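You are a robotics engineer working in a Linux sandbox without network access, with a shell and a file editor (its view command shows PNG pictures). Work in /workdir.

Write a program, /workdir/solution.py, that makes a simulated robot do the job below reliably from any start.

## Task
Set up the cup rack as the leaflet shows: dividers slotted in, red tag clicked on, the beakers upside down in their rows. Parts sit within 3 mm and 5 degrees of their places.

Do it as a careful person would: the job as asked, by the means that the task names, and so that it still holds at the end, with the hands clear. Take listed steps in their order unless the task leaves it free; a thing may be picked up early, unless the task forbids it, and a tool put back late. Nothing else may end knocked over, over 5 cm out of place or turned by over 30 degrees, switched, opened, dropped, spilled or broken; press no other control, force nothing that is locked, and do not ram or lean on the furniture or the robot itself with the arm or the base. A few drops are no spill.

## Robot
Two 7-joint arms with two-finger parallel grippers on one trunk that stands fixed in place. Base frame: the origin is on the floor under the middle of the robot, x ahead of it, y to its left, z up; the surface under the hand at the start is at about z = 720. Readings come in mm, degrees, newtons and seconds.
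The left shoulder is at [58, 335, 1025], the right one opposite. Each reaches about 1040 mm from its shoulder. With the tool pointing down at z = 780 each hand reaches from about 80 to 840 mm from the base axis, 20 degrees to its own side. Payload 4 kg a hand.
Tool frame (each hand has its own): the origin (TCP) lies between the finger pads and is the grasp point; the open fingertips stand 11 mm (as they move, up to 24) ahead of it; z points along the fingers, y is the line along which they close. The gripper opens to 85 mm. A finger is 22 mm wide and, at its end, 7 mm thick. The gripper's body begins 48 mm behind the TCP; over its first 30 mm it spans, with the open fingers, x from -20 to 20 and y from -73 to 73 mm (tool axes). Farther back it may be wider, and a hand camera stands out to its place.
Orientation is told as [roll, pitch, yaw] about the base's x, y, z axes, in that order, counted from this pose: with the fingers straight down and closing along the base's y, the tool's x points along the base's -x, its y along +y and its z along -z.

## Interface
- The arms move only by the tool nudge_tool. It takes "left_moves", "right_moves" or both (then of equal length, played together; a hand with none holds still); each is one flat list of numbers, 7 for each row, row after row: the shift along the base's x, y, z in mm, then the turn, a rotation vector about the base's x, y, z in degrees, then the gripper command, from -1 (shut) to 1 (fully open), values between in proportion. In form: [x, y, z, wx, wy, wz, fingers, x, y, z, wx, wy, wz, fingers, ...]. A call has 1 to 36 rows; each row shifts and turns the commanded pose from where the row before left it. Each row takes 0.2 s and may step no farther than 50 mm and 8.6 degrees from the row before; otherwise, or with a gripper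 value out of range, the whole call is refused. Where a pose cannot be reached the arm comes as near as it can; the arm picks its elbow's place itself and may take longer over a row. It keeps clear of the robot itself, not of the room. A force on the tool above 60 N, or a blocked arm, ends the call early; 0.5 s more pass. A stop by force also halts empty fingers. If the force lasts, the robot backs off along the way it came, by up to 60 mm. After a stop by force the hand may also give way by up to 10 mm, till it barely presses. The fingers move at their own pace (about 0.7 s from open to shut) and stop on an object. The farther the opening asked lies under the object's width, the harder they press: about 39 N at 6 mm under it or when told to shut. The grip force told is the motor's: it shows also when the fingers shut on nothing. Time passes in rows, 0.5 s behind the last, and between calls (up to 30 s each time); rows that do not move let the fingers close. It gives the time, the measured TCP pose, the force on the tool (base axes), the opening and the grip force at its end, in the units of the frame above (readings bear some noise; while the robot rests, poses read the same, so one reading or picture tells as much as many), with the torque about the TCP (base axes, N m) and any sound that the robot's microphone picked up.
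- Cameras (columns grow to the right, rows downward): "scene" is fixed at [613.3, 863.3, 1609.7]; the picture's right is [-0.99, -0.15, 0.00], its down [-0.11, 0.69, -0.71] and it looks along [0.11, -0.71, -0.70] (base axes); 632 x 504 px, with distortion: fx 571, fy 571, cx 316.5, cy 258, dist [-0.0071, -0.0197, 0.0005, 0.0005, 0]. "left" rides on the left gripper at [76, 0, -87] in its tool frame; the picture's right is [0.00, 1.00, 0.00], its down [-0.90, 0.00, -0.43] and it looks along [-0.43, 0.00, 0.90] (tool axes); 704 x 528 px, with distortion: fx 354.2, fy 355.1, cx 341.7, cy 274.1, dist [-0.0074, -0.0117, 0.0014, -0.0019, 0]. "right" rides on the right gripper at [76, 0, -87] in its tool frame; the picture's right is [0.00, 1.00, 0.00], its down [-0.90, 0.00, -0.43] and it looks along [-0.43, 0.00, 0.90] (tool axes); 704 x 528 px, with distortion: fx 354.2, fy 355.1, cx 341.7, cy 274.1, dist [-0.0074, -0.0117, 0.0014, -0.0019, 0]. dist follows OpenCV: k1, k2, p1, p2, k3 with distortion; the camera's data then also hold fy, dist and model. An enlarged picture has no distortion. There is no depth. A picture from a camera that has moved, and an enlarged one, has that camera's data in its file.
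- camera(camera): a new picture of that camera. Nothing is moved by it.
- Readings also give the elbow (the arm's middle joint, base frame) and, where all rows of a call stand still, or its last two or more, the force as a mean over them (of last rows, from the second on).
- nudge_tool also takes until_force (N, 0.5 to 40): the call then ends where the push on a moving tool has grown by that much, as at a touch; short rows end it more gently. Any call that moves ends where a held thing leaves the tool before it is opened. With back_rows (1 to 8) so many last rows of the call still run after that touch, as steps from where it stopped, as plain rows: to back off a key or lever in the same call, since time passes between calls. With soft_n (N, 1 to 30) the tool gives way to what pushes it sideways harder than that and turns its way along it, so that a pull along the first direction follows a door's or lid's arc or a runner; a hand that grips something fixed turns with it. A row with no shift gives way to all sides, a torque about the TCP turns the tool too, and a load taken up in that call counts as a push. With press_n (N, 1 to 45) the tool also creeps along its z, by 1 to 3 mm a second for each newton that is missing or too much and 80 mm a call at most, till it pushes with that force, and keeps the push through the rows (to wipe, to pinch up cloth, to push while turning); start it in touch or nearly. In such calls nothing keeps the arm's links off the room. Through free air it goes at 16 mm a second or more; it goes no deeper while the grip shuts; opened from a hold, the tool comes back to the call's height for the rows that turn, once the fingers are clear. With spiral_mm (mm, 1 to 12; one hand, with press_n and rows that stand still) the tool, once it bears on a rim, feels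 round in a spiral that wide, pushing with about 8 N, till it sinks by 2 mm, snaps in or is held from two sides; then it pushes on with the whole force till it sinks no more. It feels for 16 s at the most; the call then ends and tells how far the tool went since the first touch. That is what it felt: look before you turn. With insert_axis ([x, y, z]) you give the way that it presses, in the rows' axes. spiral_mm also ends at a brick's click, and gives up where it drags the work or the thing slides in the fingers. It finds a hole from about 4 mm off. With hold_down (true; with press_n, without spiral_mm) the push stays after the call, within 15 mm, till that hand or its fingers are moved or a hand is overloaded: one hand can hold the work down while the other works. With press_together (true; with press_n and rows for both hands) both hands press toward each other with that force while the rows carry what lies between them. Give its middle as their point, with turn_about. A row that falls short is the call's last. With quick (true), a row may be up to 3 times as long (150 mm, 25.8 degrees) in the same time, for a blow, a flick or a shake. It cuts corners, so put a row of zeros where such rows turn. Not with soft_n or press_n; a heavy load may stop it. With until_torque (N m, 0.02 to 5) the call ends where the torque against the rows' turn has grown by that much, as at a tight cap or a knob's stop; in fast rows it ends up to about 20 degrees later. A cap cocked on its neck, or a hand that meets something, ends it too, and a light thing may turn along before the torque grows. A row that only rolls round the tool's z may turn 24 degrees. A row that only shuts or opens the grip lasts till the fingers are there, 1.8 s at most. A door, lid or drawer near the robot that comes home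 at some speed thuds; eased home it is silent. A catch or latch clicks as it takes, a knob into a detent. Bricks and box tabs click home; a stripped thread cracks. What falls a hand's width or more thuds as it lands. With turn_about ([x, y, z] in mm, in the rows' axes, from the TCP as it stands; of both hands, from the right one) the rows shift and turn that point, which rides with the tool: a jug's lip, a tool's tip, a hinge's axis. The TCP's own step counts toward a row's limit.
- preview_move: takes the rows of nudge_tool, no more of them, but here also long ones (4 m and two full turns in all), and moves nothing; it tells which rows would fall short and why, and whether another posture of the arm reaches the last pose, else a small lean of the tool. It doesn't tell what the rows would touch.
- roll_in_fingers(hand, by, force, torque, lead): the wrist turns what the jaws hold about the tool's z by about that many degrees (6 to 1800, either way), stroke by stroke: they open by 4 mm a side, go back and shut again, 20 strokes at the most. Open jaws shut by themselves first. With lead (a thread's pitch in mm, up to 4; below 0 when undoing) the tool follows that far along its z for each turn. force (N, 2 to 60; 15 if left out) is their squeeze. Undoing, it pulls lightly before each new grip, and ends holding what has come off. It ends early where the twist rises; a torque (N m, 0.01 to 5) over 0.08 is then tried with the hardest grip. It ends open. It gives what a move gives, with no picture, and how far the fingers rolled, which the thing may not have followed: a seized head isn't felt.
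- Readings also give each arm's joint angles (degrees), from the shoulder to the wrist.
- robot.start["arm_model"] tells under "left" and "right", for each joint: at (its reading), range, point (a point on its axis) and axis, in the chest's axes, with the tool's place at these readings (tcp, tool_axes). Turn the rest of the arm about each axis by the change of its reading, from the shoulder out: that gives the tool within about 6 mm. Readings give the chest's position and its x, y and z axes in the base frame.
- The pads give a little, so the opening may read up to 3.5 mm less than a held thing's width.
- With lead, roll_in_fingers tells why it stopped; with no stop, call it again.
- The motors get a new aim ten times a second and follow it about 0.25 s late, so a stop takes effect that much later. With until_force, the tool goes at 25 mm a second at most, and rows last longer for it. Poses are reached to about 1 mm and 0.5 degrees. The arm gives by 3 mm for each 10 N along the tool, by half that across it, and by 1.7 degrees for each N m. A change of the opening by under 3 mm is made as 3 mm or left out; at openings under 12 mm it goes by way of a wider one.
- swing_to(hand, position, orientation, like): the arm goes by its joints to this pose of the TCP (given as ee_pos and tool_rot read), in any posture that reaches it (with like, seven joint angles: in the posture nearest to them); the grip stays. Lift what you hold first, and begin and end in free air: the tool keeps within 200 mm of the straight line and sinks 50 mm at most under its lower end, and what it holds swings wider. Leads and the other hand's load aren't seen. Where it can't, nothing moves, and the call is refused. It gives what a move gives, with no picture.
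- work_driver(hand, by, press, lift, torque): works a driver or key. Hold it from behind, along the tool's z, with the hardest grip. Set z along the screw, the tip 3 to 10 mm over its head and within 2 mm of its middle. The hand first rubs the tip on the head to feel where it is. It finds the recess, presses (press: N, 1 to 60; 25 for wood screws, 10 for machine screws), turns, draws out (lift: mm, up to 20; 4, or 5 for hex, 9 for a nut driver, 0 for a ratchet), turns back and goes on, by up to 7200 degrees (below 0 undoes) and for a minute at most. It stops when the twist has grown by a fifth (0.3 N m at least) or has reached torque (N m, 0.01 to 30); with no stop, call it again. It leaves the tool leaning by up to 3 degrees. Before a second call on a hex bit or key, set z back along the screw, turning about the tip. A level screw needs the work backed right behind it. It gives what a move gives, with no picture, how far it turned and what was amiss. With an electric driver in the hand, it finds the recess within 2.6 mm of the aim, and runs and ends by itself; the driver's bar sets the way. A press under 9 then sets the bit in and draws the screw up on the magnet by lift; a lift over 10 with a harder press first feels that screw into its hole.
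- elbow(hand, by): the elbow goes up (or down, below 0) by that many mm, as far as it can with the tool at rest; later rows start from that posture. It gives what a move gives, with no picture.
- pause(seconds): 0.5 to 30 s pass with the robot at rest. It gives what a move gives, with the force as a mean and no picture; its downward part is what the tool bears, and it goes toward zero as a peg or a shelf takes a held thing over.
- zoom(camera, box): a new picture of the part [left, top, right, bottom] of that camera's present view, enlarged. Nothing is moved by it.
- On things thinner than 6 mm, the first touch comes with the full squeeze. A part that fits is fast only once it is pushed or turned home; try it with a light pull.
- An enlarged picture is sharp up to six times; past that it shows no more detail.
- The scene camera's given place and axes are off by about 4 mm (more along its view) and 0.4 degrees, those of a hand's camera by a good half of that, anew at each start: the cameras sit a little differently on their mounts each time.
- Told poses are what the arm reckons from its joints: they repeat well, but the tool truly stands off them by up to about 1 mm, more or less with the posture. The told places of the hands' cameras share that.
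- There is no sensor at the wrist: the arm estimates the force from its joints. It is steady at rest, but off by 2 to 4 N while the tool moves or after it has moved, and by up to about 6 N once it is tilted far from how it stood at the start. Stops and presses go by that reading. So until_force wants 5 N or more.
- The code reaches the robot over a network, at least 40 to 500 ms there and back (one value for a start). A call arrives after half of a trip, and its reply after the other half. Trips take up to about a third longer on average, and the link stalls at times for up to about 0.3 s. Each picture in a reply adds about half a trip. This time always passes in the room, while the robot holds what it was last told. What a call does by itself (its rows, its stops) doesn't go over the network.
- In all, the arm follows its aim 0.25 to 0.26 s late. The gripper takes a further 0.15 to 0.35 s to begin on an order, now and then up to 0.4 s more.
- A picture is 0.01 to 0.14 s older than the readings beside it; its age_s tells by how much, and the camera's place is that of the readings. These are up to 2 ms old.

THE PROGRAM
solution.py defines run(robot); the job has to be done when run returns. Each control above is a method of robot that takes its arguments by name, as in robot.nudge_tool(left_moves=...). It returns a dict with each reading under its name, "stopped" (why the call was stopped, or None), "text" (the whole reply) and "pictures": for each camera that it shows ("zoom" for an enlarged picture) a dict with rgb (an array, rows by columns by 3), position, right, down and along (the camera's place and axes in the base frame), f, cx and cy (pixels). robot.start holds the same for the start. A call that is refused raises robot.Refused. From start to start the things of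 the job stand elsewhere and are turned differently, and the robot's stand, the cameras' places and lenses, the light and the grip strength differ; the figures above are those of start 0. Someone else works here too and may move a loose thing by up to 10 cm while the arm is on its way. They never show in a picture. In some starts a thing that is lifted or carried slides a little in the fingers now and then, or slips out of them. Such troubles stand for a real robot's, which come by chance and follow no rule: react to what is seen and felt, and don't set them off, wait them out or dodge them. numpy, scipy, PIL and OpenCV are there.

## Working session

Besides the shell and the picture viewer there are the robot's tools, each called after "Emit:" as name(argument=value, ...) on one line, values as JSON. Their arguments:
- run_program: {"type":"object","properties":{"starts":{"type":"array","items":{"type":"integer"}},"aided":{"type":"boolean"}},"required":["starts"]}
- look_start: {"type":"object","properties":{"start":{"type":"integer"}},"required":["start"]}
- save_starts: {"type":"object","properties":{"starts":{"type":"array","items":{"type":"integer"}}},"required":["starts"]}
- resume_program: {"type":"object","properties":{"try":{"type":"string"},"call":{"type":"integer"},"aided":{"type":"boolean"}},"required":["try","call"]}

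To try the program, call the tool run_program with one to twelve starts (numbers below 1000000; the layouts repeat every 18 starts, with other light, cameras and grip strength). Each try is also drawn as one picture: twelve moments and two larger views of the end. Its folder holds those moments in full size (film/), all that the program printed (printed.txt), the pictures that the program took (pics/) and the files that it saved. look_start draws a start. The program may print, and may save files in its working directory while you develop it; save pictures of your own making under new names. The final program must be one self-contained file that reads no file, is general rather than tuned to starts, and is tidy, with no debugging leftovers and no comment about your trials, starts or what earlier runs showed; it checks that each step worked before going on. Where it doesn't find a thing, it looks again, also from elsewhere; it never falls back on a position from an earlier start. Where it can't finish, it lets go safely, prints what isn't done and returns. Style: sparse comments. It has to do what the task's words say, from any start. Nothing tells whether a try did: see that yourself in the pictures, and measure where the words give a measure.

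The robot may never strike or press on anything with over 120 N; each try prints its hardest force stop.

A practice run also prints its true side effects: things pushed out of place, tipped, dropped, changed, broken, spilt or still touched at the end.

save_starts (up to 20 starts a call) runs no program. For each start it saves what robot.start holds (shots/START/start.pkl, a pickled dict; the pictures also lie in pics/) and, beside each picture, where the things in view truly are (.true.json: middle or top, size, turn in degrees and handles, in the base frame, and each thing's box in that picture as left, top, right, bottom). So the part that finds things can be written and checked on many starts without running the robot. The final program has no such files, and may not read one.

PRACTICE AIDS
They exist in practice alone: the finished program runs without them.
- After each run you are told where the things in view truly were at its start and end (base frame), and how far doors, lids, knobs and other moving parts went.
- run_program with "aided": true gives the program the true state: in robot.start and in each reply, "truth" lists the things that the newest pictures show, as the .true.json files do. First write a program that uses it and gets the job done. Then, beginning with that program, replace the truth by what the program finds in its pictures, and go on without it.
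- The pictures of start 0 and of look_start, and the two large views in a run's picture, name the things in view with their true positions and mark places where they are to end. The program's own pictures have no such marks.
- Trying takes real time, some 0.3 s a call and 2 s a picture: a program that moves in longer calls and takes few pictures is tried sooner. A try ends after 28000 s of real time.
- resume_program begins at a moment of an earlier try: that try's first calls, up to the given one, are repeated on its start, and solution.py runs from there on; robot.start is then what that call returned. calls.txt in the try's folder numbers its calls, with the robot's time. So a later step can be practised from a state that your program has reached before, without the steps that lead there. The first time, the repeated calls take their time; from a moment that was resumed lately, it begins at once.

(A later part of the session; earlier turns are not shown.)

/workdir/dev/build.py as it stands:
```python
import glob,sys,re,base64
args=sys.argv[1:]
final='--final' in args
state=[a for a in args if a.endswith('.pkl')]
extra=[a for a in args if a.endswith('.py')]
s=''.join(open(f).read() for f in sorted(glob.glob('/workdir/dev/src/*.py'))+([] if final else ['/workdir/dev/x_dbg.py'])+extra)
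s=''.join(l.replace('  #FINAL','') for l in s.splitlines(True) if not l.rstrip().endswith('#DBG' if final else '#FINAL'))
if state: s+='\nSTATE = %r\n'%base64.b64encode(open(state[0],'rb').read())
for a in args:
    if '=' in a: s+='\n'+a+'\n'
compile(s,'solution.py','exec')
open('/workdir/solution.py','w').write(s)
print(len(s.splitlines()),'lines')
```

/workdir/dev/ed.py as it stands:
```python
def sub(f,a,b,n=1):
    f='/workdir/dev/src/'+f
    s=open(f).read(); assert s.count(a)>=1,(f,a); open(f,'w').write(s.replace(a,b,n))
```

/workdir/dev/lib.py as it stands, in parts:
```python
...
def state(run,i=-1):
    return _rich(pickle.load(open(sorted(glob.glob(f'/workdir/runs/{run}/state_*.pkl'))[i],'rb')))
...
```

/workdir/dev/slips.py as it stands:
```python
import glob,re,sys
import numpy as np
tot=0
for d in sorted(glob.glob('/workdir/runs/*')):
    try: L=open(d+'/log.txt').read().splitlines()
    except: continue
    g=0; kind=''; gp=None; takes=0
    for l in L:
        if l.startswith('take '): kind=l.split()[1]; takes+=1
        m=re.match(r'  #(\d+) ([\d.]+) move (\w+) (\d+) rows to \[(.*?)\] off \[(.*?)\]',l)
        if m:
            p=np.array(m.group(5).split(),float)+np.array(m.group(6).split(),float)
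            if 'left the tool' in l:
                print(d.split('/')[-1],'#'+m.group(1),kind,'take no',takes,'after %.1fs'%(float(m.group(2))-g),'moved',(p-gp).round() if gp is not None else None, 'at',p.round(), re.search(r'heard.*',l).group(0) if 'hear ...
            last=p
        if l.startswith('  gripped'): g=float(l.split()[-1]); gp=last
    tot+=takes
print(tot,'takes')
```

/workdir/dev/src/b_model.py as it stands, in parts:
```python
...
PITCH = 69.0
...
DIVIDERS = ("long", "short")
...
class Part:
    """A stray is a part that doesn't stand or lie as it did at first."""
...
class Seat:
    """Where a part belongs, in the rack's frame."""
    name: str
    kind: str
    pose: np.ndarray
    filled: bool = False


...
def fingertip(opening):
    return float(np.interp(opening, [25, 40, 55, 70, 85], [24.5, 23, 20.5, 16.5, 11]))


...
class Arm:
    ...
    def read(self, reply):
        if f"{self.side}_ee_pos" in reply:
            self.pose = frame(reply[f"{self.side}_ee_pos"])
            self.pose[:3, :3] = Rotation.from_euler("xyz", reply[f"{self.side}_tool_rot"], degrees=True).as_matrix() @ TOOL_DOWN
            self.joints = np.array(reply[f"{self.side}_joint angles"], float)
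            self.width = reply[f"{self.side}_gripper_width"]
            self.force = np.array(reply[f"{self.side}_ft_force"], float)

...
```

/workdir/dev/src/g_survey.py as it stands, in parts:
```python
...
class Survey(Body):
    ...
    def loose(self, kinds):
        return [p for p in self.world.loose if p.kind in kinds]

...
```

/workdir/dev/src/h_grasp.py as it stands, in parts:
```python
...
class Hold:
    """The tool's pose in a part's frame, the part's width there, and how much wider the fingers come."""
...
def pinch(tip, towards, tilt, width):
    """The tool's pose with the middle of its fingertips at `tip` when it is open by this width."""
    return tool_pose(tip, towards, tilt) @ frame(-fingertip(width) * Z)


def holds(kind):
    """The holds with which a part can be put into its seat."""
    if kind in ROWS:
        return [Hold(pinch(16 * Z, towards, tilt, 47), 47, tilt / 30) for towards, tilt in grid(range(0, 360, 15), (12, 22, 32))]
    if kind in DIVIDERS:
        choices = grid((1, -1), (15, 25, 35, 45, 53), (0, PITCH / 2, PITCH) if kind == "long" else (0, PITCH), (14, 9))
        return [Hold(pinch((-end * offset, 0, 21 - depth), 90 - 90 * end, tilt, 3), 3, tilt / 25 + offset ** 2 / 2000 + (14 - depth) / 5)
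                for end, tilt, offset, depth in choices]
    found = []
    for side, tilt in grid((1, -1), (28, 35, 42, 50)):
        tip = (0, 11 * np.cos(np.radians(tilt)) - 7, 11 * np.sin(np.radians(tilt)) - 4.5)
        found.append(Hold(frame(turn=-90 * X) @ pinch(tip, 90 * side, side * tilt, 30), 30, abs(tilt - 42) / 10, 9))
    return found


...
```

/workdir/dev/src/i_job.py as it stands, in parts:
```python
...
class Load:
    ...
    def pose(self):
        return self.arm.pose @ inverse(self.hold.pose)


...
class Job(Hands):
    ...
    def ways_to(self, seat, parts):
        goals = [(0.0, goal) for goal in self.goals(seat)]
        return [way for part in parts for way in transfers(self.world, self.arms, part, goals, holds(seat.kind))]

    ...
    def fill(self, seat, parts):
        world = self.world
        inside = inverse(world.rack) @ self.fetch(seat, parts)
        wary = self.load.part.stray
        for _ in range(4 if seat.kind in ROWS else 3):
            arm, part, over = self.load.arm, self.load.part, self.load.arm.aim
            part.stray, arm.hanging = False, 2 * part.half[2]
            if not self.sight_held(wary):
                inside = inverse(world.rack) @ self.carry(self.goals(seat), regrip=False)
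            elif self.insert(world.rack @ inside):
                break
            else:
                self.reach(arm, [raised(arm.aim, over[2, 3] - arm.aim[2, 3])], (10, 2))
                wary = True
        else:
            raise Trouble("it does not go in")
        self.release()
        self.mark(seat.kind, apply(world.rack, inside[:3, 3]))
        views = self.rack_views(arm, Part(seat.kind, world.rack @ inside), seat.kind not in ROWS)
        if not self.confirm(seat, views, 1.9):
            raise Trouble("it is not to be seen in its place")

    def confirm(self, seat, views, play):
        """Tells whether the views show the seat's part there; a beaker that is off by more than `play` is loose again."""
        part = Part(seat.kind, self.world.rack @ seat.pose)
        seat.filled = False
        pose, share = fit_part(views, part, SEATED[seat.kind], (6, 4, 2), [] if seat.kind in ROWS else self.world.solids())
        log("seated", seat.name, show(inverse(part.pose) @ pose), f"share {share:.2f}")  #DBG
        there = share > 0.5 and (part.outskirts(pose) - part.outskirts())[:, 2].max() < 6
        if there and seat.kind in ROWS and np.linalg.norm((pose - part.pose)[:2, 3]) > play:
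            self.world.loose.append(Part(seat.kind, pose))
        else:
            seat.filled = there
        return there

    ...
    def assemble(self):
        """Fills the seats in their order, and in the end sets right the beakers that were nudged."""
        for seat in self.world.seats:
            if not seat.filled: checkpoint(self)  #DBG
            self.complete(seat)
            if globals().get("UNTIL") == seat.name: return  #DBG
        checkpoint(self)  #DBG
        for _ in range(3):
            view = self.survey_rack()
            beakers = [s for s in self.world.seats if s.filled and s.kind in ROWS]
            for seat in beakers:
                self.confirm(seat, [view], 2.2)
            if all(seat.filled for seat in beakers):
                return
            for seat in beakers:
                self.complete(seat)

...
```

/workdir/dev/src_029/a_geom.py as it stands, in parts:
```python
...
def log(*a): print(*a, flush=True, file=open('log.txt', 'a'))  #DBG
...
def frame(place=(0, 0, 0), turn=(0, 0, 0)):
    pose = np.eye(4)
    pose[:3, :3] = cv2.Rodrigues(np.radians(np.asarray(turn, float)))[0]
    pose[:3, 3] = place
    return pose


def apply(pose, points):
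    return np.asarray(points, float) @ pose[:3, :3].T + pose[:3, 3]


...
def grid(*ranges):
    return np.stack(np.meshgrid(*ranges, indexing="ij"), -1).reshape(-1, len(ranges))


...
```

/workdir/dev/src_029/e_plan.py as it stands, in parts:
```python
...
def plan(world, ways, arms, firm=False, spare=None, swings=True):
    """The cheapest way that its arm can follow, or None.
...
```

View /workdir/runs/032_start112/film.png

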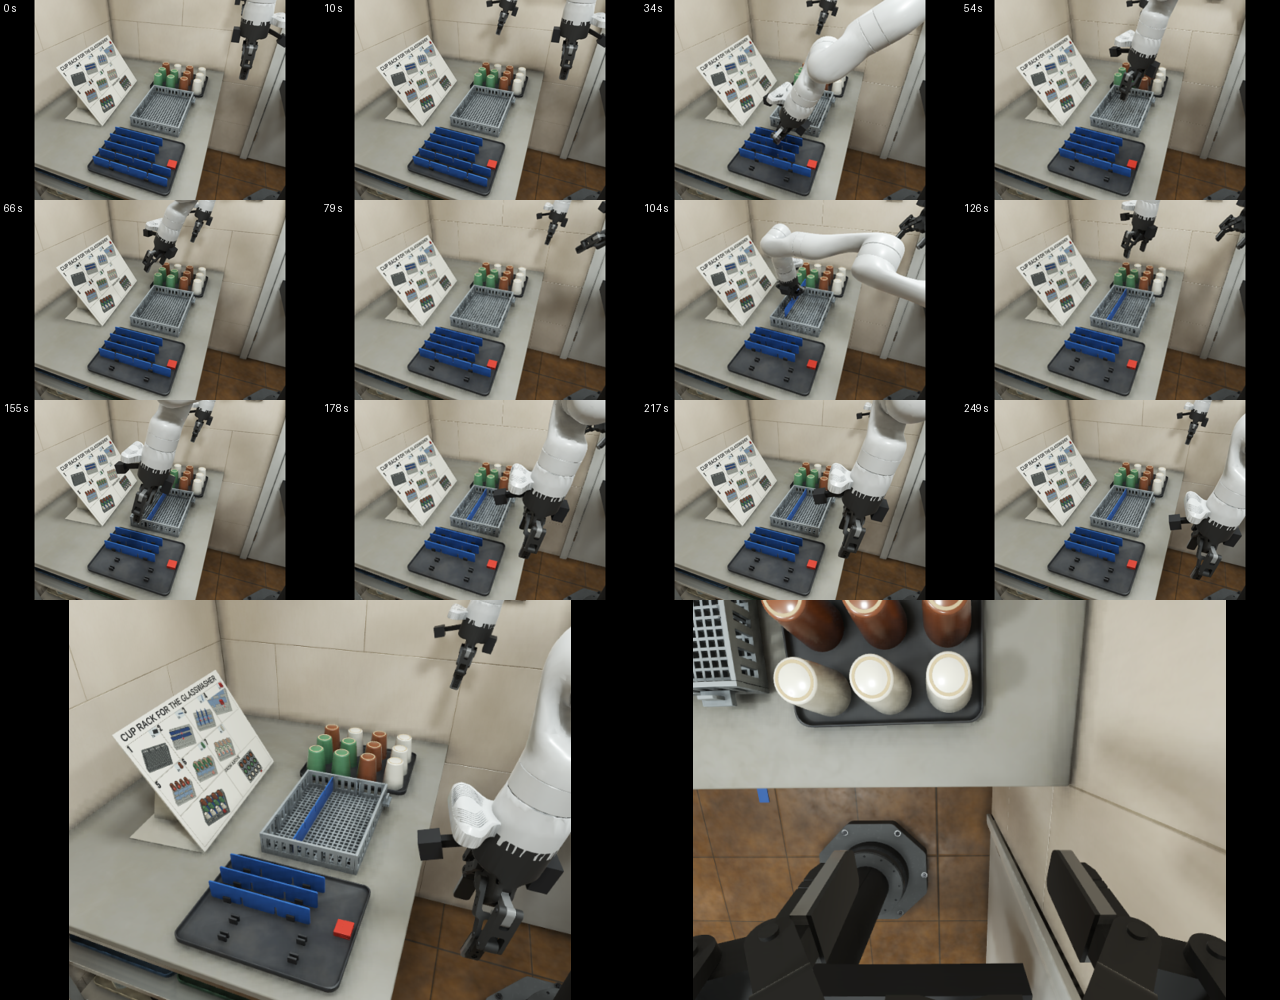

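```bash
cd /workdir; sed -n 12,18p runs/032_start112/calls.txt | cut -c1-250; ls runs/032_start112/film; python3 dev/slips.py | grep -v "brown\|green\|white" | cut -c1-200; grep -h "^  held" runs/0[23]*/log.txt | python3 -c "
import sys,re
import numpy as np
z=[]
for l in sys.stdin:
    v=eval(re.search(r'\[.*?\]',l).group(0))
    if v[2]<-3: z.append((v[2],l.split()[-1]))
print(sorted(z))
"; sed -n 60,100p runs/032_start110/log.txt | sed 's/q \[[^]]*\]//' | cut -c1-200
```

```text
12 26.5 s nudge_tool
13 28.0 s nudge_tool
14 29.4 s nudge_tool
15 30.9 s nudge_tool
16 32.2 s nudge_tool
17 33.5 s nudge_tool
18 34.5 s nudge_tool
00_0s.png
01_10s.png
02_34s.png
03_54s.png
04_66s.png
05_79s.png
06_104s.png
07_126s.png
08_155s.png
09_178s.png
10_217s.png
11_249s.png
016_start5 #61 long take no 2 after 145.8s moved None at [670. 372. 803.] 
018_start0 #157 tag take no 8 after 254.9s moved None at [558.  57. 876.] heard: thud
018_start5 #101 short take no 5 after 158.8s moved None at [744. 291. 801.] 
019_start4 #54 short take no 3 after 1.5s moved [ 0.  1. 14.] at [756. 250. 795.] 
019_start4 #90 short take no 5 after 3.4s moved [ -6. -31.  59.] at [750. 219. 837.] 
019_start4 #155 tag take no 8 after 5.2s moved [-11. -88.  89.] at [588. 238. 845.] heard: thud
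020_start12 #76 short take no 4 after 4.4s moved [ -17. -170.   60.] at [728.  66. 838.] 
020_start15 #17 long take no 1 after 5.5s moved [-192. -268.   60.] at [ 602. -471.  838.] 
020_start25 #18 long take no 1 after 5.7s moved [-196. -263.   60.] at [ 615. -463.  837.] 
022_start21 #77 short take no 4 after 3.7s moved [ -19. -139.   58.] at [739. 110. 838.] 
022_start21 #113 short take no 6 after 1.6s moved [ 1.  0. 15.] at [735. 167. 788.] 
025_start3 #43 long take no 2 after 16.8s moved [-4.  1. 13.] at [716. 331. 792.] 
028_start44 #51 long take no 2 after 49.3s moved [-122. -298.  239.] at [ 660.  -23. 1030.] heard: thud
029_start105 #16 long take no 1 after 3.4s moved [-22. -29.  59.] at [ 773. -232.  837.] 
032_start112 #15 long take no 1 after 2.9s moved [ 10. -45.  60.] at [695. 361. 836.] 
1207 takes
[(-14.1, '2'), (-13.97, '2'), (-13.73, '2'), (-12.47, '1'), (-11.47, '2'), (-10.99, '1'), (-10.65, '1'), (-10.38, '2'), (-7.74, '2'), (-7.65, '2'), (-7.45, '1'), (-7.05, '1'), (-6.75, '1'), (-6.26, '1'), (-6.07, '2'), (-5.92, '2'), (-5.88, '1'), (-5.37, '2'), (-5.21, '1'), (-5.16, '2'), (-5.09, '1'), (-5.06, '2'), (-4.94, '1'), (-4.91, '1'), (-4.88, '0.92'), (-4.74, '1'), (-4.64, '2'), (-4.31, '1'), (-4.29, '2'), (-4.2, '1'), (-4.13, '2'), (-4.08, '2'), (-4.04, '2'), (-4.03, '1'), (-3.88, '2'), (-3.74, '1'), (-3.54, '1'), (-3.54, '2'), (-3.42, '1'), (-3.33, '2'), (-3.3, '2'), (-3.29, '2'), (-3.16, '1'), (-3.16, '2'), (-3.12, '1'), (-3.12, '1')]
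  #43 92.8 move left 2 rows to [691.5  -5.3 770.4] off [ 0.4 -0.6  8.4] 0.30 w 3.1 F [-1.8  2.6 13.7]  {'until_force': 18}  
  #44 93.8 move left 2 rows to [691.5  -5.3 777.3] off [-0.  -0.6  1.5] 0.49 w 2.8 F [2.4 0.6 4.4]    
  #45 95.1 move left 1 rows to [691.5  -5.3 777.3] off [-0.6 -0.1 -0.9] 0.24 w 19.9 F [0.7 1.2 2.2]    
  #46 96.4 move left 3 rows to [691.5  -5.3 807.3] off [-0.6 -0.5 -0.1] 0.24 w 19.9 F [-0.2  2.3  2. ]    
  #47 97.3 move left 1 rows to [691.5  -5.3 847.3] off [-1.   0.4 -1.8] 0.32 w 19.9 F [1.1 1.2 0.7]    
  rack [726.03, -15.31, 719.73] ypr [-90.15, -0.03, 0.29] share 0.87
  rack [726.26, -16.91, 718.92] ypr [-90.14, 0.16, -0.14] share 0.89
seated front long divider [0.07, 0.27, 0.26] ypr [-0.05, 0.09, 0.05] share 0.76
CHECKPOINT 49
  #50 104.8 move left 12 rows to [755.2 206.8 847.3] off [-0.8 -0.6 -0.7] 0.16 w 19.9 F [0.9 1.  1.8]    
take short left cost 3.4 [761.48, 207.28, 746.61] ypr [4.75, -0.0, -0.0] -> [761.06, 207.79, 746.74] ypr [4.77, 0.0, -0.0] share 1.00 hold [-6.34, 0.0, 30.67] ypr [0.0, -15.0, 180.0] 3
  #52 106.7 move left 1 rows to [754.7 207.3 807.4] off [0.4 0.4 0.6] 0.17 w 19.9 F [-1.2  0.7  1.3]    
  #53 108.6 move left 6 rows to [754.7 207.3 777.4] off [-0.3  0.1 -0.2] 0.13 w 19.9 F [2.4 0.8 0.7]  {'until_force': 8}  
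  #54 110.8 move left 1 rows to [754.7 207.3 777.4] off [-0.4 -0.1 -0.1] 0.21 w 2.8 F [ 2.3 -1.3  1. ]    
  gripped at 110.8
  #55 112.9 move left 3 rows to [754.7 207.3 792.4] off [-0.9 -0.9 -0.3] 0.11 w 2.8 F [0.6 0.5 0.4]  {'until_force': 25}  
  #56 116.4 move left 14 rows to [719.2 -84.3 837.6] off [-0.   0.3 -0.2] 0.13 w 3.1 F [1.6 1.6 0.4]    
  side view (array([ 592.2, -211.9,  995. ]), np.float64(7.3)) now True 11.1
  #57 120.5 move right 13 rows to [ 592.2 -211.9  995. ] off [ 0.7 -0.8 -0.6] 0.21 w 85.0 F [ 1.9 -0.7 -0.8]    
  rack [724.32, -15.49, 719.26] ypr [-90.1, 0.17, -0.23] share 0.69
  rack [727.02, -15.36, 719.53] ypr [-90.24, 0.35, 0.09] share 0.79
  held [-1.01, -1.42, -13.73] ypr [-1.32, 0.4, 0.21] share 0.38 views 2
TROUBLE right short divider: it is not in the fingers as it should be
CHECKPOINT 59
  #60 129.4 move left 12 rows to [754.7 207.3 837.7] off [-0.9  0.  -0.5] 0.11 w 2.8 F [-1.   1.4 -1.6]    
  #61 131.7 move left 3 rows to [754.3 207.2 802.3] off [ 0.3 -0.6  3.2] 0.28 w 2.8 F [0.1 1.5 6.3]  {'until_force': 10}  
  #62 133.0 move left 6 rows to [754.3 207.2 775.3] off [-0.1 -0.9 30.2] 0.42 w 2.8 F [0.1 1.5 0.6]  {'until_force': 7} stopped in row 3 (left hand): the force on the tool changed by as much as was as
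  #63 142.1 move left 1 rows to [754.2 206.3 805.5] off [  0.9  -2.4 -14.1] 1.02 w 2.8 F [-0.2  1.3  1.4]  {'press_n': 12, 'spiral_mm': 3, 'insert_axis': [0.0, 0.0, -1.0]} stopped in row 1 (left hand)
  #64 144.1 move left 1 rows to [755.1 203.9 791.4] off [0.6 1.7 0.3] 0.00 w 19.9 F [-0.6  1.8  1.4]    
  #65 145.4 move left 3 rows to [755.1 204.  821.4] off [0.  0.4 0.5] 0.00 w 19.9 F [0.  0.5 0.3]    
  #66 146.4 move left 1 rows to [755.1 204.  847.4] off [-0.1  1.2 -0.2] 0.00 w 19.9 F [0.8 1.4 0.6]    
  #67 148.8 move left 7 rows to [ 678.5    8.7 1036. ] off [ 0.2  0.9 -0.1] 0.11 w 84.7 F [1.1 1.8 1.4]    
  rack [724.07, -15.14, 718.26] ypr [-90.07, 0.01, -0.12] share 0.92
  #69 154.0 move left 7 rows to [ 688.6  289.4 1024.7] off [ 0.6 -0.4 -0.6] 0.14 w 84.7 F [ 0.5 -0.2  0.9]    
  divider shares [np.float64(0.94), np.float64(1.0), np.float64(0.95)]
noted [('short', 758, 247, 747), ('short', 755, 287, 747), ('short', 761, 208, 747)]
  divider shares [np.float64(0.75), np.float64(0.92)]
noted []
  #71 157.7 move left 6 rows to [751.1 206.7 847.7] off [ 0.   0.4 -0.7] 0.24 w 19.6 F [-0.6  2.1  0.6]    
take short left cost 2.6 [761.39, 207.57, 746.65] ypr [4.71, -0.0, -0.0] -> [761.58, 207.75, 746.67] ypr [4.68, 0.0, -0.0] share 1.00 hold [-10.35, 0.0, 29.2] ypr [0.0, -25.0, 180.0] 3
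  #73 159.6 move left 1 rows to [751.3 206.9 805.9] off [0.7 1.2 0.1] 0.20 w 19.6 F [-0.5  1.4  1. ]    
```

```bash
cd /workdir; cat > /tmp/t7.py <<'E'
import glob,re
import numpy as np
for d in sorted(glob.glob('runs/0[23]*')):
    try: L=open(d+'/log.txt').read().splitlines()
    except: continue
    kind=None
    for i,l in enumerate(L):
        if l.startswith('take '): kind=l.split()[1]; hold=l.split('hold')[1][:50]
        m=re.match(r'  #(\d+) ([\d.]+) move (\w+) (\d+) rows to \[(.*?)\] off \[(.*?)\]',l)
        if m and 'left the tool' in l:
            p=np.array(m.group(5).split(),float)+np.array(m.group(6).split(),float)
            f=None
            for x in L[i+1:i+90]:
                if x.startswith('found'): f=x; break
                if x.startswith('take'): break
            q=f and np.array(eval(re.search(r'\[.*?\]',f).group(0)))
            print(d[5:],m.group(1),kind,p.round(),f and ((q-p)[:2].round(),round(q[2]),re.findall(r'\[.*?\]',f)[1]))
E
python3 /tmp/t7.py
```

```text
Traceback (most recent call last):
  File "/tmp/t7.py", line 8, in <module>
    if l.startswith('take '): kind=l.split()[1]; hold=l.split('hold')[1][:50]
                                                      ~~~~~~~~~~~~~~~^^^
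IndexError: list index out of range
```

```bash
cd /workdir; sed -i "s/; hold=l.split('hold')\[1\]\[:50\]//" /tmp/t7.py; python3 /tmp/t7.py
```

```text
020_start12 76 short [728.  66. 838.] None
020_start15 17 long [ 602. -471.  838.] None
020_start25 18 long [ 615. -463.  837.] None
022_start21 77 short [739. 110. 838.] (array([ 4., 56.]), 741, '[0.32, -0.0, -0.0]')
022_start21 113 short [735. 167. 788.] (array([  8., -19.]), 722, '[-179.47, -0.0, -90.0]')
025_start0 197 brown [ 812. -191.  886.] (array([ 19., -62.]), 780, '[57.92, 1.22, 162.52]')
025_start3 43 long [716. 331. 792.] (array([14.,  9.]), 742, '[171.2, 0.02, 90.4]')
026_start7 111 green [ 463. -469.  832.] (array([-10.,   2.]), 764, '[-120.17, -0.0, 180.0]')
027_start7 37 green [ 492. -539.  860.] None
027_start7 62 green [ 485. -551.  861.] None
028_start42 181 brown [ 821. -396.  886.] None
028_start42 497 white [ 609. -186.  902.] (array([-1., 27.]), 745, '[-81.5, -72.57, -109.87]')
028_start44 51 long [ 660.  -23. 1030.] (array([ 85., -42.]), 756, '[-52.43, -11.17, 85.43]')
028_start45 383 brown [ 698. -430.  889.] None
028_start45 429 green [ 756. -388.  890.] None
028_start46 477 white [ 613. -477.  860.] None
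029_start102 776 white [653. -54. 860.] (array([2., 9.]), 779, '[145.04, 36.76, 40.7]')
029_start105 16 long [ 773. -232.  837.] (array([17., 11.]), 743, '[141.03, 0.12, -82.56]')
029_start105 322 green [ 447. -594.  860.] (array([-23., -36.]), 763, '[-77.25, -0.0, -0.0]')
029_start107 217 brown [ 710. -233.  860.] None
029_start108 261 green [ 747. -152.  880.] None
029_start108 324 white [ 620. -119.  870.] None
032_start111 244 green [ 818. -298.  890.] None
032_start112 15 long [695. 361. 836.] None
032_start113 327 green [ 788. -202.  862.] (array([ 43., -17.]), 763, '[-64.64, 0.0, 0.0]')
```

```bash
cd /workdir; cat > /tmp/t8.py <<'E'
import glob,re
import numpy as np
R=[]
for d in sorted(glob.glob('runs/029*')+glob.glob('runs/032*')):
    rows=[]
    for l in open(d+'/log.txt'):
        if l.startswith('audit'):
            t,m=[np.array(x.split(),float) for x in re.findall(r'\[(.*?)\]',l)]
            if np.linalg.norm(t)<10: rows.append(np.r_[t[:2],m]); R.append((l.split()[1],int(l.split()[3]),*rows[-1]))
    if rows:
        rows=np.array(rows); print(d[5:],'true mean',rows[:,:2].mean(0).round(1),'mine-true mean',(rows[:,2:]-rows[:,:2]).mean(0).round(1),'sd',(rows[:,2:]-rows[:,:2]).std(0).round(1))
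A=np.array([r[2:] for r in R])
for c in ('brown','green','white'):
    for k in (1,2,3,4):
        a=np.array([r[2:] for r in R if r[0]==c and r[1]==k])
        if len(a): print(c,k,len(a),'true',a[:,:2].mean(0).round(1),a[:,:2].std(0).round(1),'mine-true',(a[:,2:]-a[:,:2]).mean(0).round(1))
print(np.percentile(np.linalg.norm(A[:,:2],axis=1),[50,90,99]),np.percentile(np.linalg.norm(A[:,2:],axis=1),[50,80,90,99]))
E
python3 /tmp/t8.py
```

```text
029_start100 true mean [-1.  -0.6] mine-true mean [ 0.8 -0.1] sd [0.5 0.3]
029_start101 true mean [0.6 0.3] mine-true mean [-0.1  0.1] sd [0.4 0.3]
029_start102 true mean [-0.7  0.8] mine-true mean [ 0.5 -0.6] sd [0.3 0.4]
029_start103 true mean [-0.2 -0.6] mine-true mean [0.7 0.2] sd [0.4 0.3]
029_start104 true mean [0.6 0.3] mine-true mean [0.3 0.1] sd [0.2 0.9]
029_start105 true mean [0.  0.2] mine-true mean [ 0.5 -0.1] sd [0.5 0.6]
029_start106 true mean [ 0.2 -0.4] mine-true mean [0.2 0.1] sd [0.3 0.3]
029_start107 true mean [0.7 1. ] mine-true mean [ 0.2 -0.5] sd [0.4 0.4]
032_start109 true mean [-0.6  0.6] mine-true mean [ 0.8 -0.6] sd [0.4 0.4]
032_start110 true mean [-1.  -0.7] mine-true mean [0.4 0.2] sd [0.5 0.4]
032_start111 true mean [1.  0.6] mine-true mean [ 0.1 -0. ] sd [0.3 0.3]
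032_start113 true mean [-0.  -0.1] mine-true mean [0.2 0. ] sd [0.4 0.5]
brown 1 5 true [ 0.2 -0.1] [0.7 0.8] mine-true [0.2 0.2]
brown 2 5 true [0.2 0.3] [0.6 0.7] mine-true [ 0.1 -0. ]
brown 3 11 true [0.2 0.1] [1.  0.7] mine-true [0.5 0.3]
brown 4 3 true [-0.   0.1] [0.5 0.4] mine-true [0.5 0.2]
green 1 12 true [0.2 0.2] [0.5 0.8] mine-true [-0.1 -0.3]
green 2 12 true [0.1 0.1] [0.7 0.7] mine-true [ 0.2 -0.2]
green 3 12 true [ 0.1 -0.2] [0.9 0.8] mine-true [0.6 0. ]
green 4 12 true [ 0.3 -0.4] [0.6 1.1] mine-true [0.5 0.3]
white 1 12 true [-0.1  0.3] [1.2 1. ] mine-true [ 0.  -0.5]
white 2 12 true [-0.3  0.5] [1.  1.1] mine-true [ 0.4 -0.5]
white 3 12 true [-0.7  0.3] [1. 1.] mine-true [ 0.6 -0.2]
white 4 12 true [-0.1  0.2] [0.9 0.6] mine-true [0.8 0. ]
[1.02956301 1.96468827 2.58728916] [0.94339811 1.4449808  1.58945812 2.09993082]
```

```bash
cd /workdir; cat > /tmp/e1.py <<'E'
exec(open('dev/ed.py').read())
sub('b_model.py','''    """Where a part belongs, in the rack's frame."""
    name: str
    kind: str
    pose: np.ndarray
    filled: bool = False
''','''    """Where a part belongs, in the rack's frame, and how far off a beaker may be left there."""
    name: str
    kind: str
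    pose: np.ndarray
    filled: bool = False
    play: float = 1.7
''')
sub('i_job.py','self.confirm(seat, views, 1.9)','self.confirm(seat, views)')
sub('i_job.py','self.confirm(seat, [view], 2.2)','self.confirm(seat, [view])')
sub('i_job.py','''    def confirm(self, seat, views, play):
        """Tells whether the views show the seat's part there; a beaker that is off by more than `play` is loose again."""''',
'''    def confirm(self, seat, views):
        """Tells whether the views show the seat's part there; a beaker that stands too far off is loose again."""''')
sub('i_job.py','''> play:
            self.world.loose.append(Part(seat.kind, pose))
''','''> seat.play:
            self.world.loose.append(Part(seat.kind, pose))
            seat.play = min(seat.play + 0.15, 2.6)
''')
sub('h_grasp.py','''        choices = grid((1, -1), (15, 25, 35, 45, 53), (0, PITCH / 2, PITCH) if kind == "long" else (0, PITCH), (14, 9))
        return [Hold(pinch((-end * offset, 0, 21 - depth), 90 - 90 * end, tilt, 3), 3, tilt / 25 + offset ** 2 / 2000 + (14 - depth) / 5)
                for end, tilt, offset, depth in choices]
''','''        choices = grid((1, -1), (15, 25, 35, 45, 53), (0, PITCH / 2, PITCH) if kind == "long" else (0, PITCH), (22, 14, 9))
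        # The fingertips stay above the clips on the tray.
        choices[:, 3] = np.minimum(choices[:, 3], 25 - 11 * np.sin(np.radians(choices[:, 1])))
        return [Hold(pinch((-end * offset, 0, 21 - depth), 90 - 90 * end, tilt, 3), 3, tilt / 25 + offset ** 2 / 2000 + (22 - depth) / 5)
                for end, tilt, offset, depth in choices]
''')
E
python3 /tmp/e1.py; grep -n "Gimbal" -r runs/032_start111/printed.txt; cat > /tmp/t9.py <<'E'
exec(open('/workdir/dev/lib.py').read())
for run in sorted(glob.glob('runs/029_*')+glob.glob('runs/032_*')):
    run=run[5:]
    out=[]
    for i in (0,2,3):
        try: job=state(run,i)
        except: continue
        seat=next(s for s in job.world.seats if not s.filled)
        if seat.kind not in DIVIDERS: continue
        t=time.time()
        way=plan(job.world,job.ways_to(seat,job.loose([seat.kind])),job.arms)
        h=way.about[2]; tip=apply(h.pose,fingertip(3)*Z)
        out.append(f"{seat.name[:5]} {way.arm.side[0]} c{way.cost:.1f} off{tip[0]:.0f} d{21-tip[2]:.0f} t{np.degrees(np.arccos(-h.pose[2,2])):.0f} {time.time()-t:.0f}s")
    print(run,' | '.join(out))
E
python3 /tmp/t9.py
```

```text
1:solution.py:1901: UserWarning: Gimbal lock detected. Setting third angle to zero since it is not possible to uniquely determine all angles.
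029_start100 back  l c9.6 off-69 d19 t35 0s | right l c6.8 off0 d19 t35 1s | middl l c3.5 off0 d20 t25 0s
029_start101 back  l c9.5 off-69 d19 t35 0s | right l c6.9 off0 d19 t35 1s | middl l c3.4 off0 d20 t25 0s
029_start102 back  l c6.2 off-34 d20 t25 0s | right l c5.1 off0 d22 t15 0s | middl l c2.1 off0 d22 t15 0s
029_start103 back  l c2.9 off0 d22 t15 0s | right l c4.0 off0 d22 t15 0s | middl l c2.1 off0 d22 t15 0s
029_start104 back  l c8.2 off-69 d20 t25 0s | right l c5.3 off0 d20 t25 0s | middl l c2.1 off0 d22 t15 0s
029_start105 back  r c4.8 off0 d22 t15 1s | right r c2.9 off0 d22 t15 1s | middl r c4.4 off0 d22 t15 0s
029_start106 back  l c8.4 off-69 d20 t25 0s | right l c5.3 off0 d20 t25 0s | middl l c2.5 off0 d22 t15 0s
029_start107 back  l c14.4 off-34 d14 t45 1s | right r c7.4 off0 d20 t25 1s | middl l c4.0 off0 d20 t25 0s
029_start108 back  l c4.9 off-34 d20 t25 0s | right l c2.5 off0 d22 t15 0s | middl l c2.1 off0 d22 t15 0s
032_start109 back  l c4.1 off0 d20 t25 0s | right l c2.5 off0 d22 t15 1s | middl l c2.0 off0 d22 t15 0s
032_start110 back  l c6.3 off-34 d20 t25 0s | right l c3.3 off0 d22 t15 1s | middl l c2.1 off0 d22 t15 0s
032_start111 back  l c6.5 off-34 d20 t25 0s | right l c5.1 off0 d20 t25 0s | middl l c2.2 off0 d22 t15 0s
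032_start112 back  l c5.1 off-34 d20 t25 0s
032_start113 back  l c6.4 off-34 d20 t25 0s | right l c5.0 off0 d22 t15 0s | middl l c2.2 off0 d22 t15 0s
```

```bash
cd /workdir; python3 dev/build.py
```

```text
2438 lines
```

Emit:
run_program(starts=[112,114,115,116,117], aided=true)

```text
start 112: the program ran to its end; ended at 736 s after 389 calls; force stops 0; side effects: none; picture: runs/033_start112/film.png
truly, at the start (base frame, mm): 
truly, at the end (base frame, mm): cup rack middle [717.0, 32.0, 747.0], turned -90.0 degrees; long divider middle [761.0, 32.0, 749.0], turned 90.0 degrees; long divider middle [692.0, 32.0, 749.0], turned 90.0 degrees; short divider middle [727.0, 101.0, 749.0], turned 180.0 degrees; short divider middle [727.0, 32.0, 749.0], turned 180.0 degrees; short divider middle [726.0, -37.0, 749.0], turned 180.0 degrees; espresso beaker middle [657.0, -72.0, 765.0], turned 16.0 degrees; espresso beaker middle [656.0, -3.0, 765.0], turned 16.0 degrees; espresso beaker middle [656.0, 135.0, 765.0], turned 46.0 degrees; espresso beaker middle [657.0, 66.0, 765.0], turned 46.0 degrees; espresso beaker middle [727.0, 135.0, 765.0], turned 31.0 degrees; espresso beaker middle [726.0, 66.0, 765.0], turned 31.0 degrees; espresso beaker middle [725.0, -3.0, 765.0], turned 31.0 degrees; espresso beaker middle [725.0, -72.0, 765.0], turned 2.0 degrees; espresso beaker middle [795.0, -2.0, 765.0], turned 47.0 degrees; espresso beaker middle [795.0, 67.0, 765.0], turned 35.0 degrees
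the rack is set up

start 114: the program ran to its end; ended at 619 s after 360 calls; force stops 0; side effects: none; picture: runs/033_start114/film.png
truly, at the start (base frame, mm): 
truly, at the end (base frame, mm): cup rack middle [707.0, -7.0, 747.0], turned -87.0 degrees; long divider middle [750.0, -4.0, 749.0], turned 93.0 degrees; long divider middle [681.0, -8.0, 749.0], turned 94.0 degrees; short divider middle [711.0, 62.0, 749.0], turned -177.0 degrees; short divider middle [715.0, -6.0, 749.0], turned -177.0 degrees; short divider middle [720.0, -75.0, 749.0], turned -177.0 degrees; espresso beaker middle [650.0, -45.0, 765.0], turned 32.0 degrees; espresso beaker middle [645.0, 24.0, 765.0], turned 32.0 degrees; espresso beaker middle [641.0, 93.0, 765.0], turned 32.0 degrees; espresso beaker middle [654.0, -114.0, 765.0], turned 33.0 degrees; espresso beaker middle [710.0, 97.0, 765.0], turned 48.0 degrees; espresso beaker middle [722.0, -110.0, 765.0], turned 18.0 degrees; espresso beaker middle [714.0, 28.0, 765.0], turned 47.0 degrees; espresso beaker middle [718.0, -41.0, 765.0], turned 18.0 degrees; espresso beaker middle [783.0, 32.0, 765.0], turned 33.0 degrees; espresso beaker middle [787.0, -36.0, 765.0], turned 17.0 degrees
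the rack is set up

start 115: the program ran to its end; ended at 720 s after 380 calls; force stops 0; side effects: none; picture: runs/033_start115/film.png
truly, at the start (base frame, mm): 
truly, at the end (base frame, mm): cup rack middle [576.0, -437.0, 747.0], turned -137.0 degrees; long divider middle [558.0, -417.0, 749.0], turned 43.0 degrees; long divider middle [606.0, -468.0, 749.0], turned 43.0 degrees; short divider middle [632.0, -396.0, 749.0], turned 133.0 degrees; short divider middle [582.0, -443.0, 749.0], turned 133.0 degrees; short divider middle [532.0, -490.0, 749.0], turned 133.0 degrees; espresso beaker middle [459.0, -463.0, 765.0], turned -14.0 degrees; espresso beaker middle [560.0, -370.0, 765.0], turned 2.0 degrees; espresso beaker middle [612.0, -322.0, 765.0], turned 30.0 degrees; espresso beaker middle [510.0, -416.0, 765.0], turned 16.0 degrees; espresso beaker middle [556.0, -466.0, 765.0], turned 1.0 degrees; espresso beaker middle [607.0, -419.0, 765.0], turned 1.0 degrees; espresso beaker middle [506.0, -514.0, 765.0], turned -14.0 degrees; espresso beaker middle [658.0, -373.0, 765.0], turned 1.0 degrees; espresso beaker middle [553.0, -563.0, 765.0], turned -30.0 degrees; espresso beaker middle [604.0, -518.0, 765.0], turned 1.0 degrees
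solution.py:1904: UserWarning: Gimbal lock detected. Setting third angle to zero since it is not possible to uniquely determine all angles.
  return self.take(transfers(self.world, self.arms, part, goals, choices))
the rack is set up

start 116: the program ran to its end; ended at 657 s after 374 calls; force stops 0; side effects: none; picture: runs/033_start116/film.png
truly, at the start (base frame, mm): cup rack middle [717.0, -16.0, 747.0], turned -90.0 degrees; long divider middle [727.0, 356.0, 747.0], turned 180.0 degrees; long divider middle [727.0, 318.0, 747.0], turned 180.0 degrees; short divider middle [763.0, 278.0, 747.0], turned 180.0 degrees; short divider middle [763.0, 238.0, 747.0], turned 180.0 degrees; short divider middle [763.0, 198.0, 747.0], turned 180.0 degrees; espresso beaker middle [617.0, -306.0, 763.0], turned 0.0 degrees; espresso beaker middle [617.0, -232.0, 763.0], turned 0.0 degrees; espresso beaker middle [763.0, -380.0, 763.0], turned 0.0 degrees; espresso beaker middle [617.0, -380.0, 763.0], turned 0.0 degrees; espresso beaker middle [836.0, -306.0, 763.0], turned 0.0 degrees; espresso beaker middle [836.0, -232.0, 763.0], turned 0.0 degrees; espresso beaker middle [763.0, -306.0, 763.0], turned 0.0 degrees; espresso beaker middle [763.0, -232.0, 763.0], turned 0.0 degrees; espresso beaker middle [690.0, -306.0, 763.0], turned 0.0 degrees; espresso beaker middle [690.0, -232.0, 763.0], turned 0.0 degrees
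truly, at the end (base frame, mm): cup rack middle [717.0, -16.0, 747.0], turned -90.0 degrees; long divider middle [761.0, -16.0, 749.0], turned 90.0 degrees; long divider middle [692.0, -16.0, 749.0], turned 90.0 degrees; short divider middle [726.0, 53.0, 749.0], turned 180.0 degrees; short divider middle [726.0, -16.0, 749.0], turned 180.0 degrees; short divider middle [726.0, -85.0, 749.0], turned 180.0 degrees; espresso beaker middle [657.0, 88.0, 765.0], turned 45.0 degrees; espresso beaker middle [658.0, 19.0, 765.0], turned -71.0 degrees; espresso beaker middle [657.0, -119.0, 765.0], turned 15.0 degrees; espresso beaker middle [656.0, -49.0, 765.0], turned 30.0 degrees; espresso beaker middle [726.0, -50.0, 765.0], turned 15.0 degrees; espresso beaker middle [726.0, -120.0, 765.0], turned 15.0 degrees; espresso beaker middle [726.0, 88.0, 765.0], turned 45.0 degrees; espresso beaker middle [725.0, 18.0, 765.0], turned 30.0 degrees; espresso beaker middle [794.0, -50.0, 765.0], turned 30.0 degrees; espresso beaker middle [795.0, 19.0, 765.0], turned 45.0 degrees
white beaker 2: the right hand did not arrive (stopped in row 11 (right hand): the held thing left the tool; the commanded pose is now the measured one)
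the rack is set up

start 117: the program ran to its end; ended at 822 s after 508 calls; force stops 0; side effects: none; picture: runs/033_start117/film.png
truly, at the start (base frame, mm): cup rack middle [682.0, -116.0, 747.0], turned -90.0 degrees; long divider middle [723.0, 253.0, 747.0], turned -178.0 degrees; long divider middle [725.0, 215.0, 747.0], turned -178.0 degrees; short divider middle [762.0, 176.0, 747.0], turned -178.0 degrees; short divider middle [764.0, 136.0, 747.0], turned -178.0 degrees; short divider middle [765.0, 96.0, 747.0], turned -178.0 degrees; espresso beaker middle [617.0, -406.0, 763.0], turned 0.0 degrees; espresso beaker middle [617.0, -332.0, 763.0], turned 0.0 degrees; espresso beaker middle [763.0, -480.0, 763.0], turned 0.0 degrees; espresso beaker middle [617.0, -480.0, 763.0], turned 0.0 degrees; espresso beaker middle [836.0, -406.0, 763.0], turned 0.0 degrees; espresso beaker middle [836.0, -332.0, 763.0], turned 0.0 degrees; espresso beaker middle [763.0, -406.0, 763.0], turned 0.0 degrees; espresso beaker middle [763.0, -332.0, 763.0], turned 0.0 degrees; espresso beaker middle [690.0, -406.0, 763.0], turned 0.0 degrees; espresso beaker middle [690.0, -332.0, 763.0], turned 0.0 degrees
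truly, at the end (base frame, mm): cup rack middle [682.0, -116.0, 747.0], turned -90.0 degrees; long divider middle [726.0, -116.0, 749.0], turned 90.0 degrees; long divider middle [656.0, -116.0, 749.0], turned 90.0 degrees; short divider middle [690.0, -46.0, 749.0], turned -180.0 degrees; short divider middle [691.0, -116.0, 749.0], turned -180.0 degrees; short divider middle [691.0, -185.0, 749.0], turned -180.0 degrees; espresso beaker middle [623.0, -81.0, 765.0], turned 45.0 degrees; espresso beaker middle [621.0, -12.0, 765.0], turned 31.0 degrees; espresso beaker middle [622.0, -220.0, 765.0], turned 14.0 degrees; espresso beaker middle [622.0, -151.0, 765.0], turned 60.0 degrees; espresso beaker middle [691.0, -220.0, 765.0], turned 5.0 degrees; espresso beaker middle [692.0, -150.0, 765.0], turned 30.0 degrees; espresso beaker middle [692.0, -13.0, 765.0], turned 30.0 degrees; espresso beaker middle [690.0, -81.0, 765.0], turned 31.0 degrees; espresso beaker middle [759.0, -150.0, 765.0], turned 30.0 degrees; espresso beaker middle [760.0, -82.0, 765.0], turned 30.0 degrees
the rack is set up
```

```bash
cd /workdir; python3 dev/rep.py 033_ | cut -c1-330; cp -r dev/src dev/src_033; python3 dev/build.py --final; cp solution.py dev/solution_final_033.py
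```

```text
== 033_start112   #389 736.0 m
      held [-1.1, 0.05, -13.66] ypr [0.51, 0.38, 0.32] share 0.99 views 2
    TRUE 68.4 0.8 0.8 69.6 0.6 0.8 1.6 1.6 1.8 0.8 1.7 0.8
    bl0.6/z0.4(0.77) fl0.7/z-0.1(0.72) rs0.3/z0.0 ms0.7/z0.5(0.77) ls0.8/z0.6(0.77) rt0.1/z1.3 b0.9 b2.2 b0.1 b0.3 b1.3 g1.0 g1.5 g1.0 g1.1 w2.2 w1.4 w1.3 w1.5 w1.0 b1.1 b0.2 b0.7 b1.7 g1.0 g1.4 g1.3 g1.4 w1.3 w1.0 w1.6 w1.6
== 033_start114   #360 618.6 m
    TRUE 67.3 1.5 0.4 68.8 1.7 1.0 0.4 0.8 1.7 1.0 1.1 0.4
    bl0.5/z0.3(0.74) fl0.2/z0.1(0.75) rs0.1/z-0.5 ms0.7/z0.3 ls0.2/z0.7 rt0.4/z2.0 b0.8 b1.0 b0.1 b0.6 g0.7 g1.2 g0.5 g1.8 g0.3 w0.8 w0.8 w0.8 w0.5 b1.3 b1.4 b0.7 b1.3 g0.9 g1.1 g0.9 g0.8 w0.4 w0.6 w1.0 w1.4
== 033_start115   #380 719.9 m
    TRUE 68.3 69.4 1.2 0.9 0.8 0.4 0.8 0.7 1.3 1.2 0.3 0.3
    bl0.1/z0.6 fl0.3/z0.4(0.74) rs0.7/z0.6 ms0.6/z0.3 ls0.1/z-0.2 rt1.2/z2.0 b1.0 b1.1 b2.3 b1.7 b0.6 g0.0 g0.3 g0.4 g0.6 w0.7 w1.6 w0.4 w1.1 b1.3 b1.2 b1.6 b0.5 g0.2 g0.3 g0.7 g0.8 w0.6(0.74) w1.2(0.72) w0.6(0.74) w1.1
== 033_start116   #374 657.0 m
    slip after 3.8 s
      #302 512.3 move right 14 rows to [653.9  13.9 860.4] off [ -1.9 -86.2   1. ] 7.30 w 37.6 F [ 0.6 -1.1  0.9]   stopped in row 11 (right hand): the held thing left the tool; the commanded pose is now 
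      held [-1.01, 1.2, -3.92] ypr [0.0, -0.0, 0.0] share 1.00 views 1
    TRUE 68.3 0.8 1.3 68.9 0.7 1.4 0.5 0.5 0.6 0.8 1.7 0.3
    bl0.7/z-0.5(0.69) fl0.4/z0.1(0.72) rs0.1/z0.5 ms0.1/z0.3 ls0.4/z0.5(0.78) SPIRAL rt0.3/z1.0 b1.2 b0.6 b1.0 b0.9 g1.0 g0.7 g1.0 g0.2 w0.5 w1.1 w1.6 w0.5 b1.6 b0.7 b0.3 b0.5 g0.6 g0.6(0.75) g1.0 g0.9 w0.7 w0.9 w1.1 w0.6
== 033_start117   #508 822.2 m
    TRUE 67.6 0.9 0.9 69.0 1.6 0.8 1.2 0.7 0.7 1.3 0.6 0.6
    bl1.0/z-0.3(0.71) fl0.9/z-0.7(0.75) rs0.5/z0.4(0.69) ms0.7/z0.4(0.74) ls0.4/z0.6(0.75) rt0.0/z1.4 b0.8 b1.8 b0.6 b0.6 b1.8 b1.2 g1.0 g1.8 g0.6 g1.2 g2.2 g2.1 g2.0 g2.2 g0.8 w1.9 w0.4 w1.4 w1.1 w2.8 w1.5 b1.3 b0.9 b0.3 b1.7 g1.6 g0.5 g1.1 g1.5 w0.5 w1.4 w1.2 w2.3 w0.7 b1.3 b0.9 b0.3 b1.6 g1.6 g0.5 g1.1 g1.5 w0.4 w1.4 w1.1 w0.
2307 lines
```

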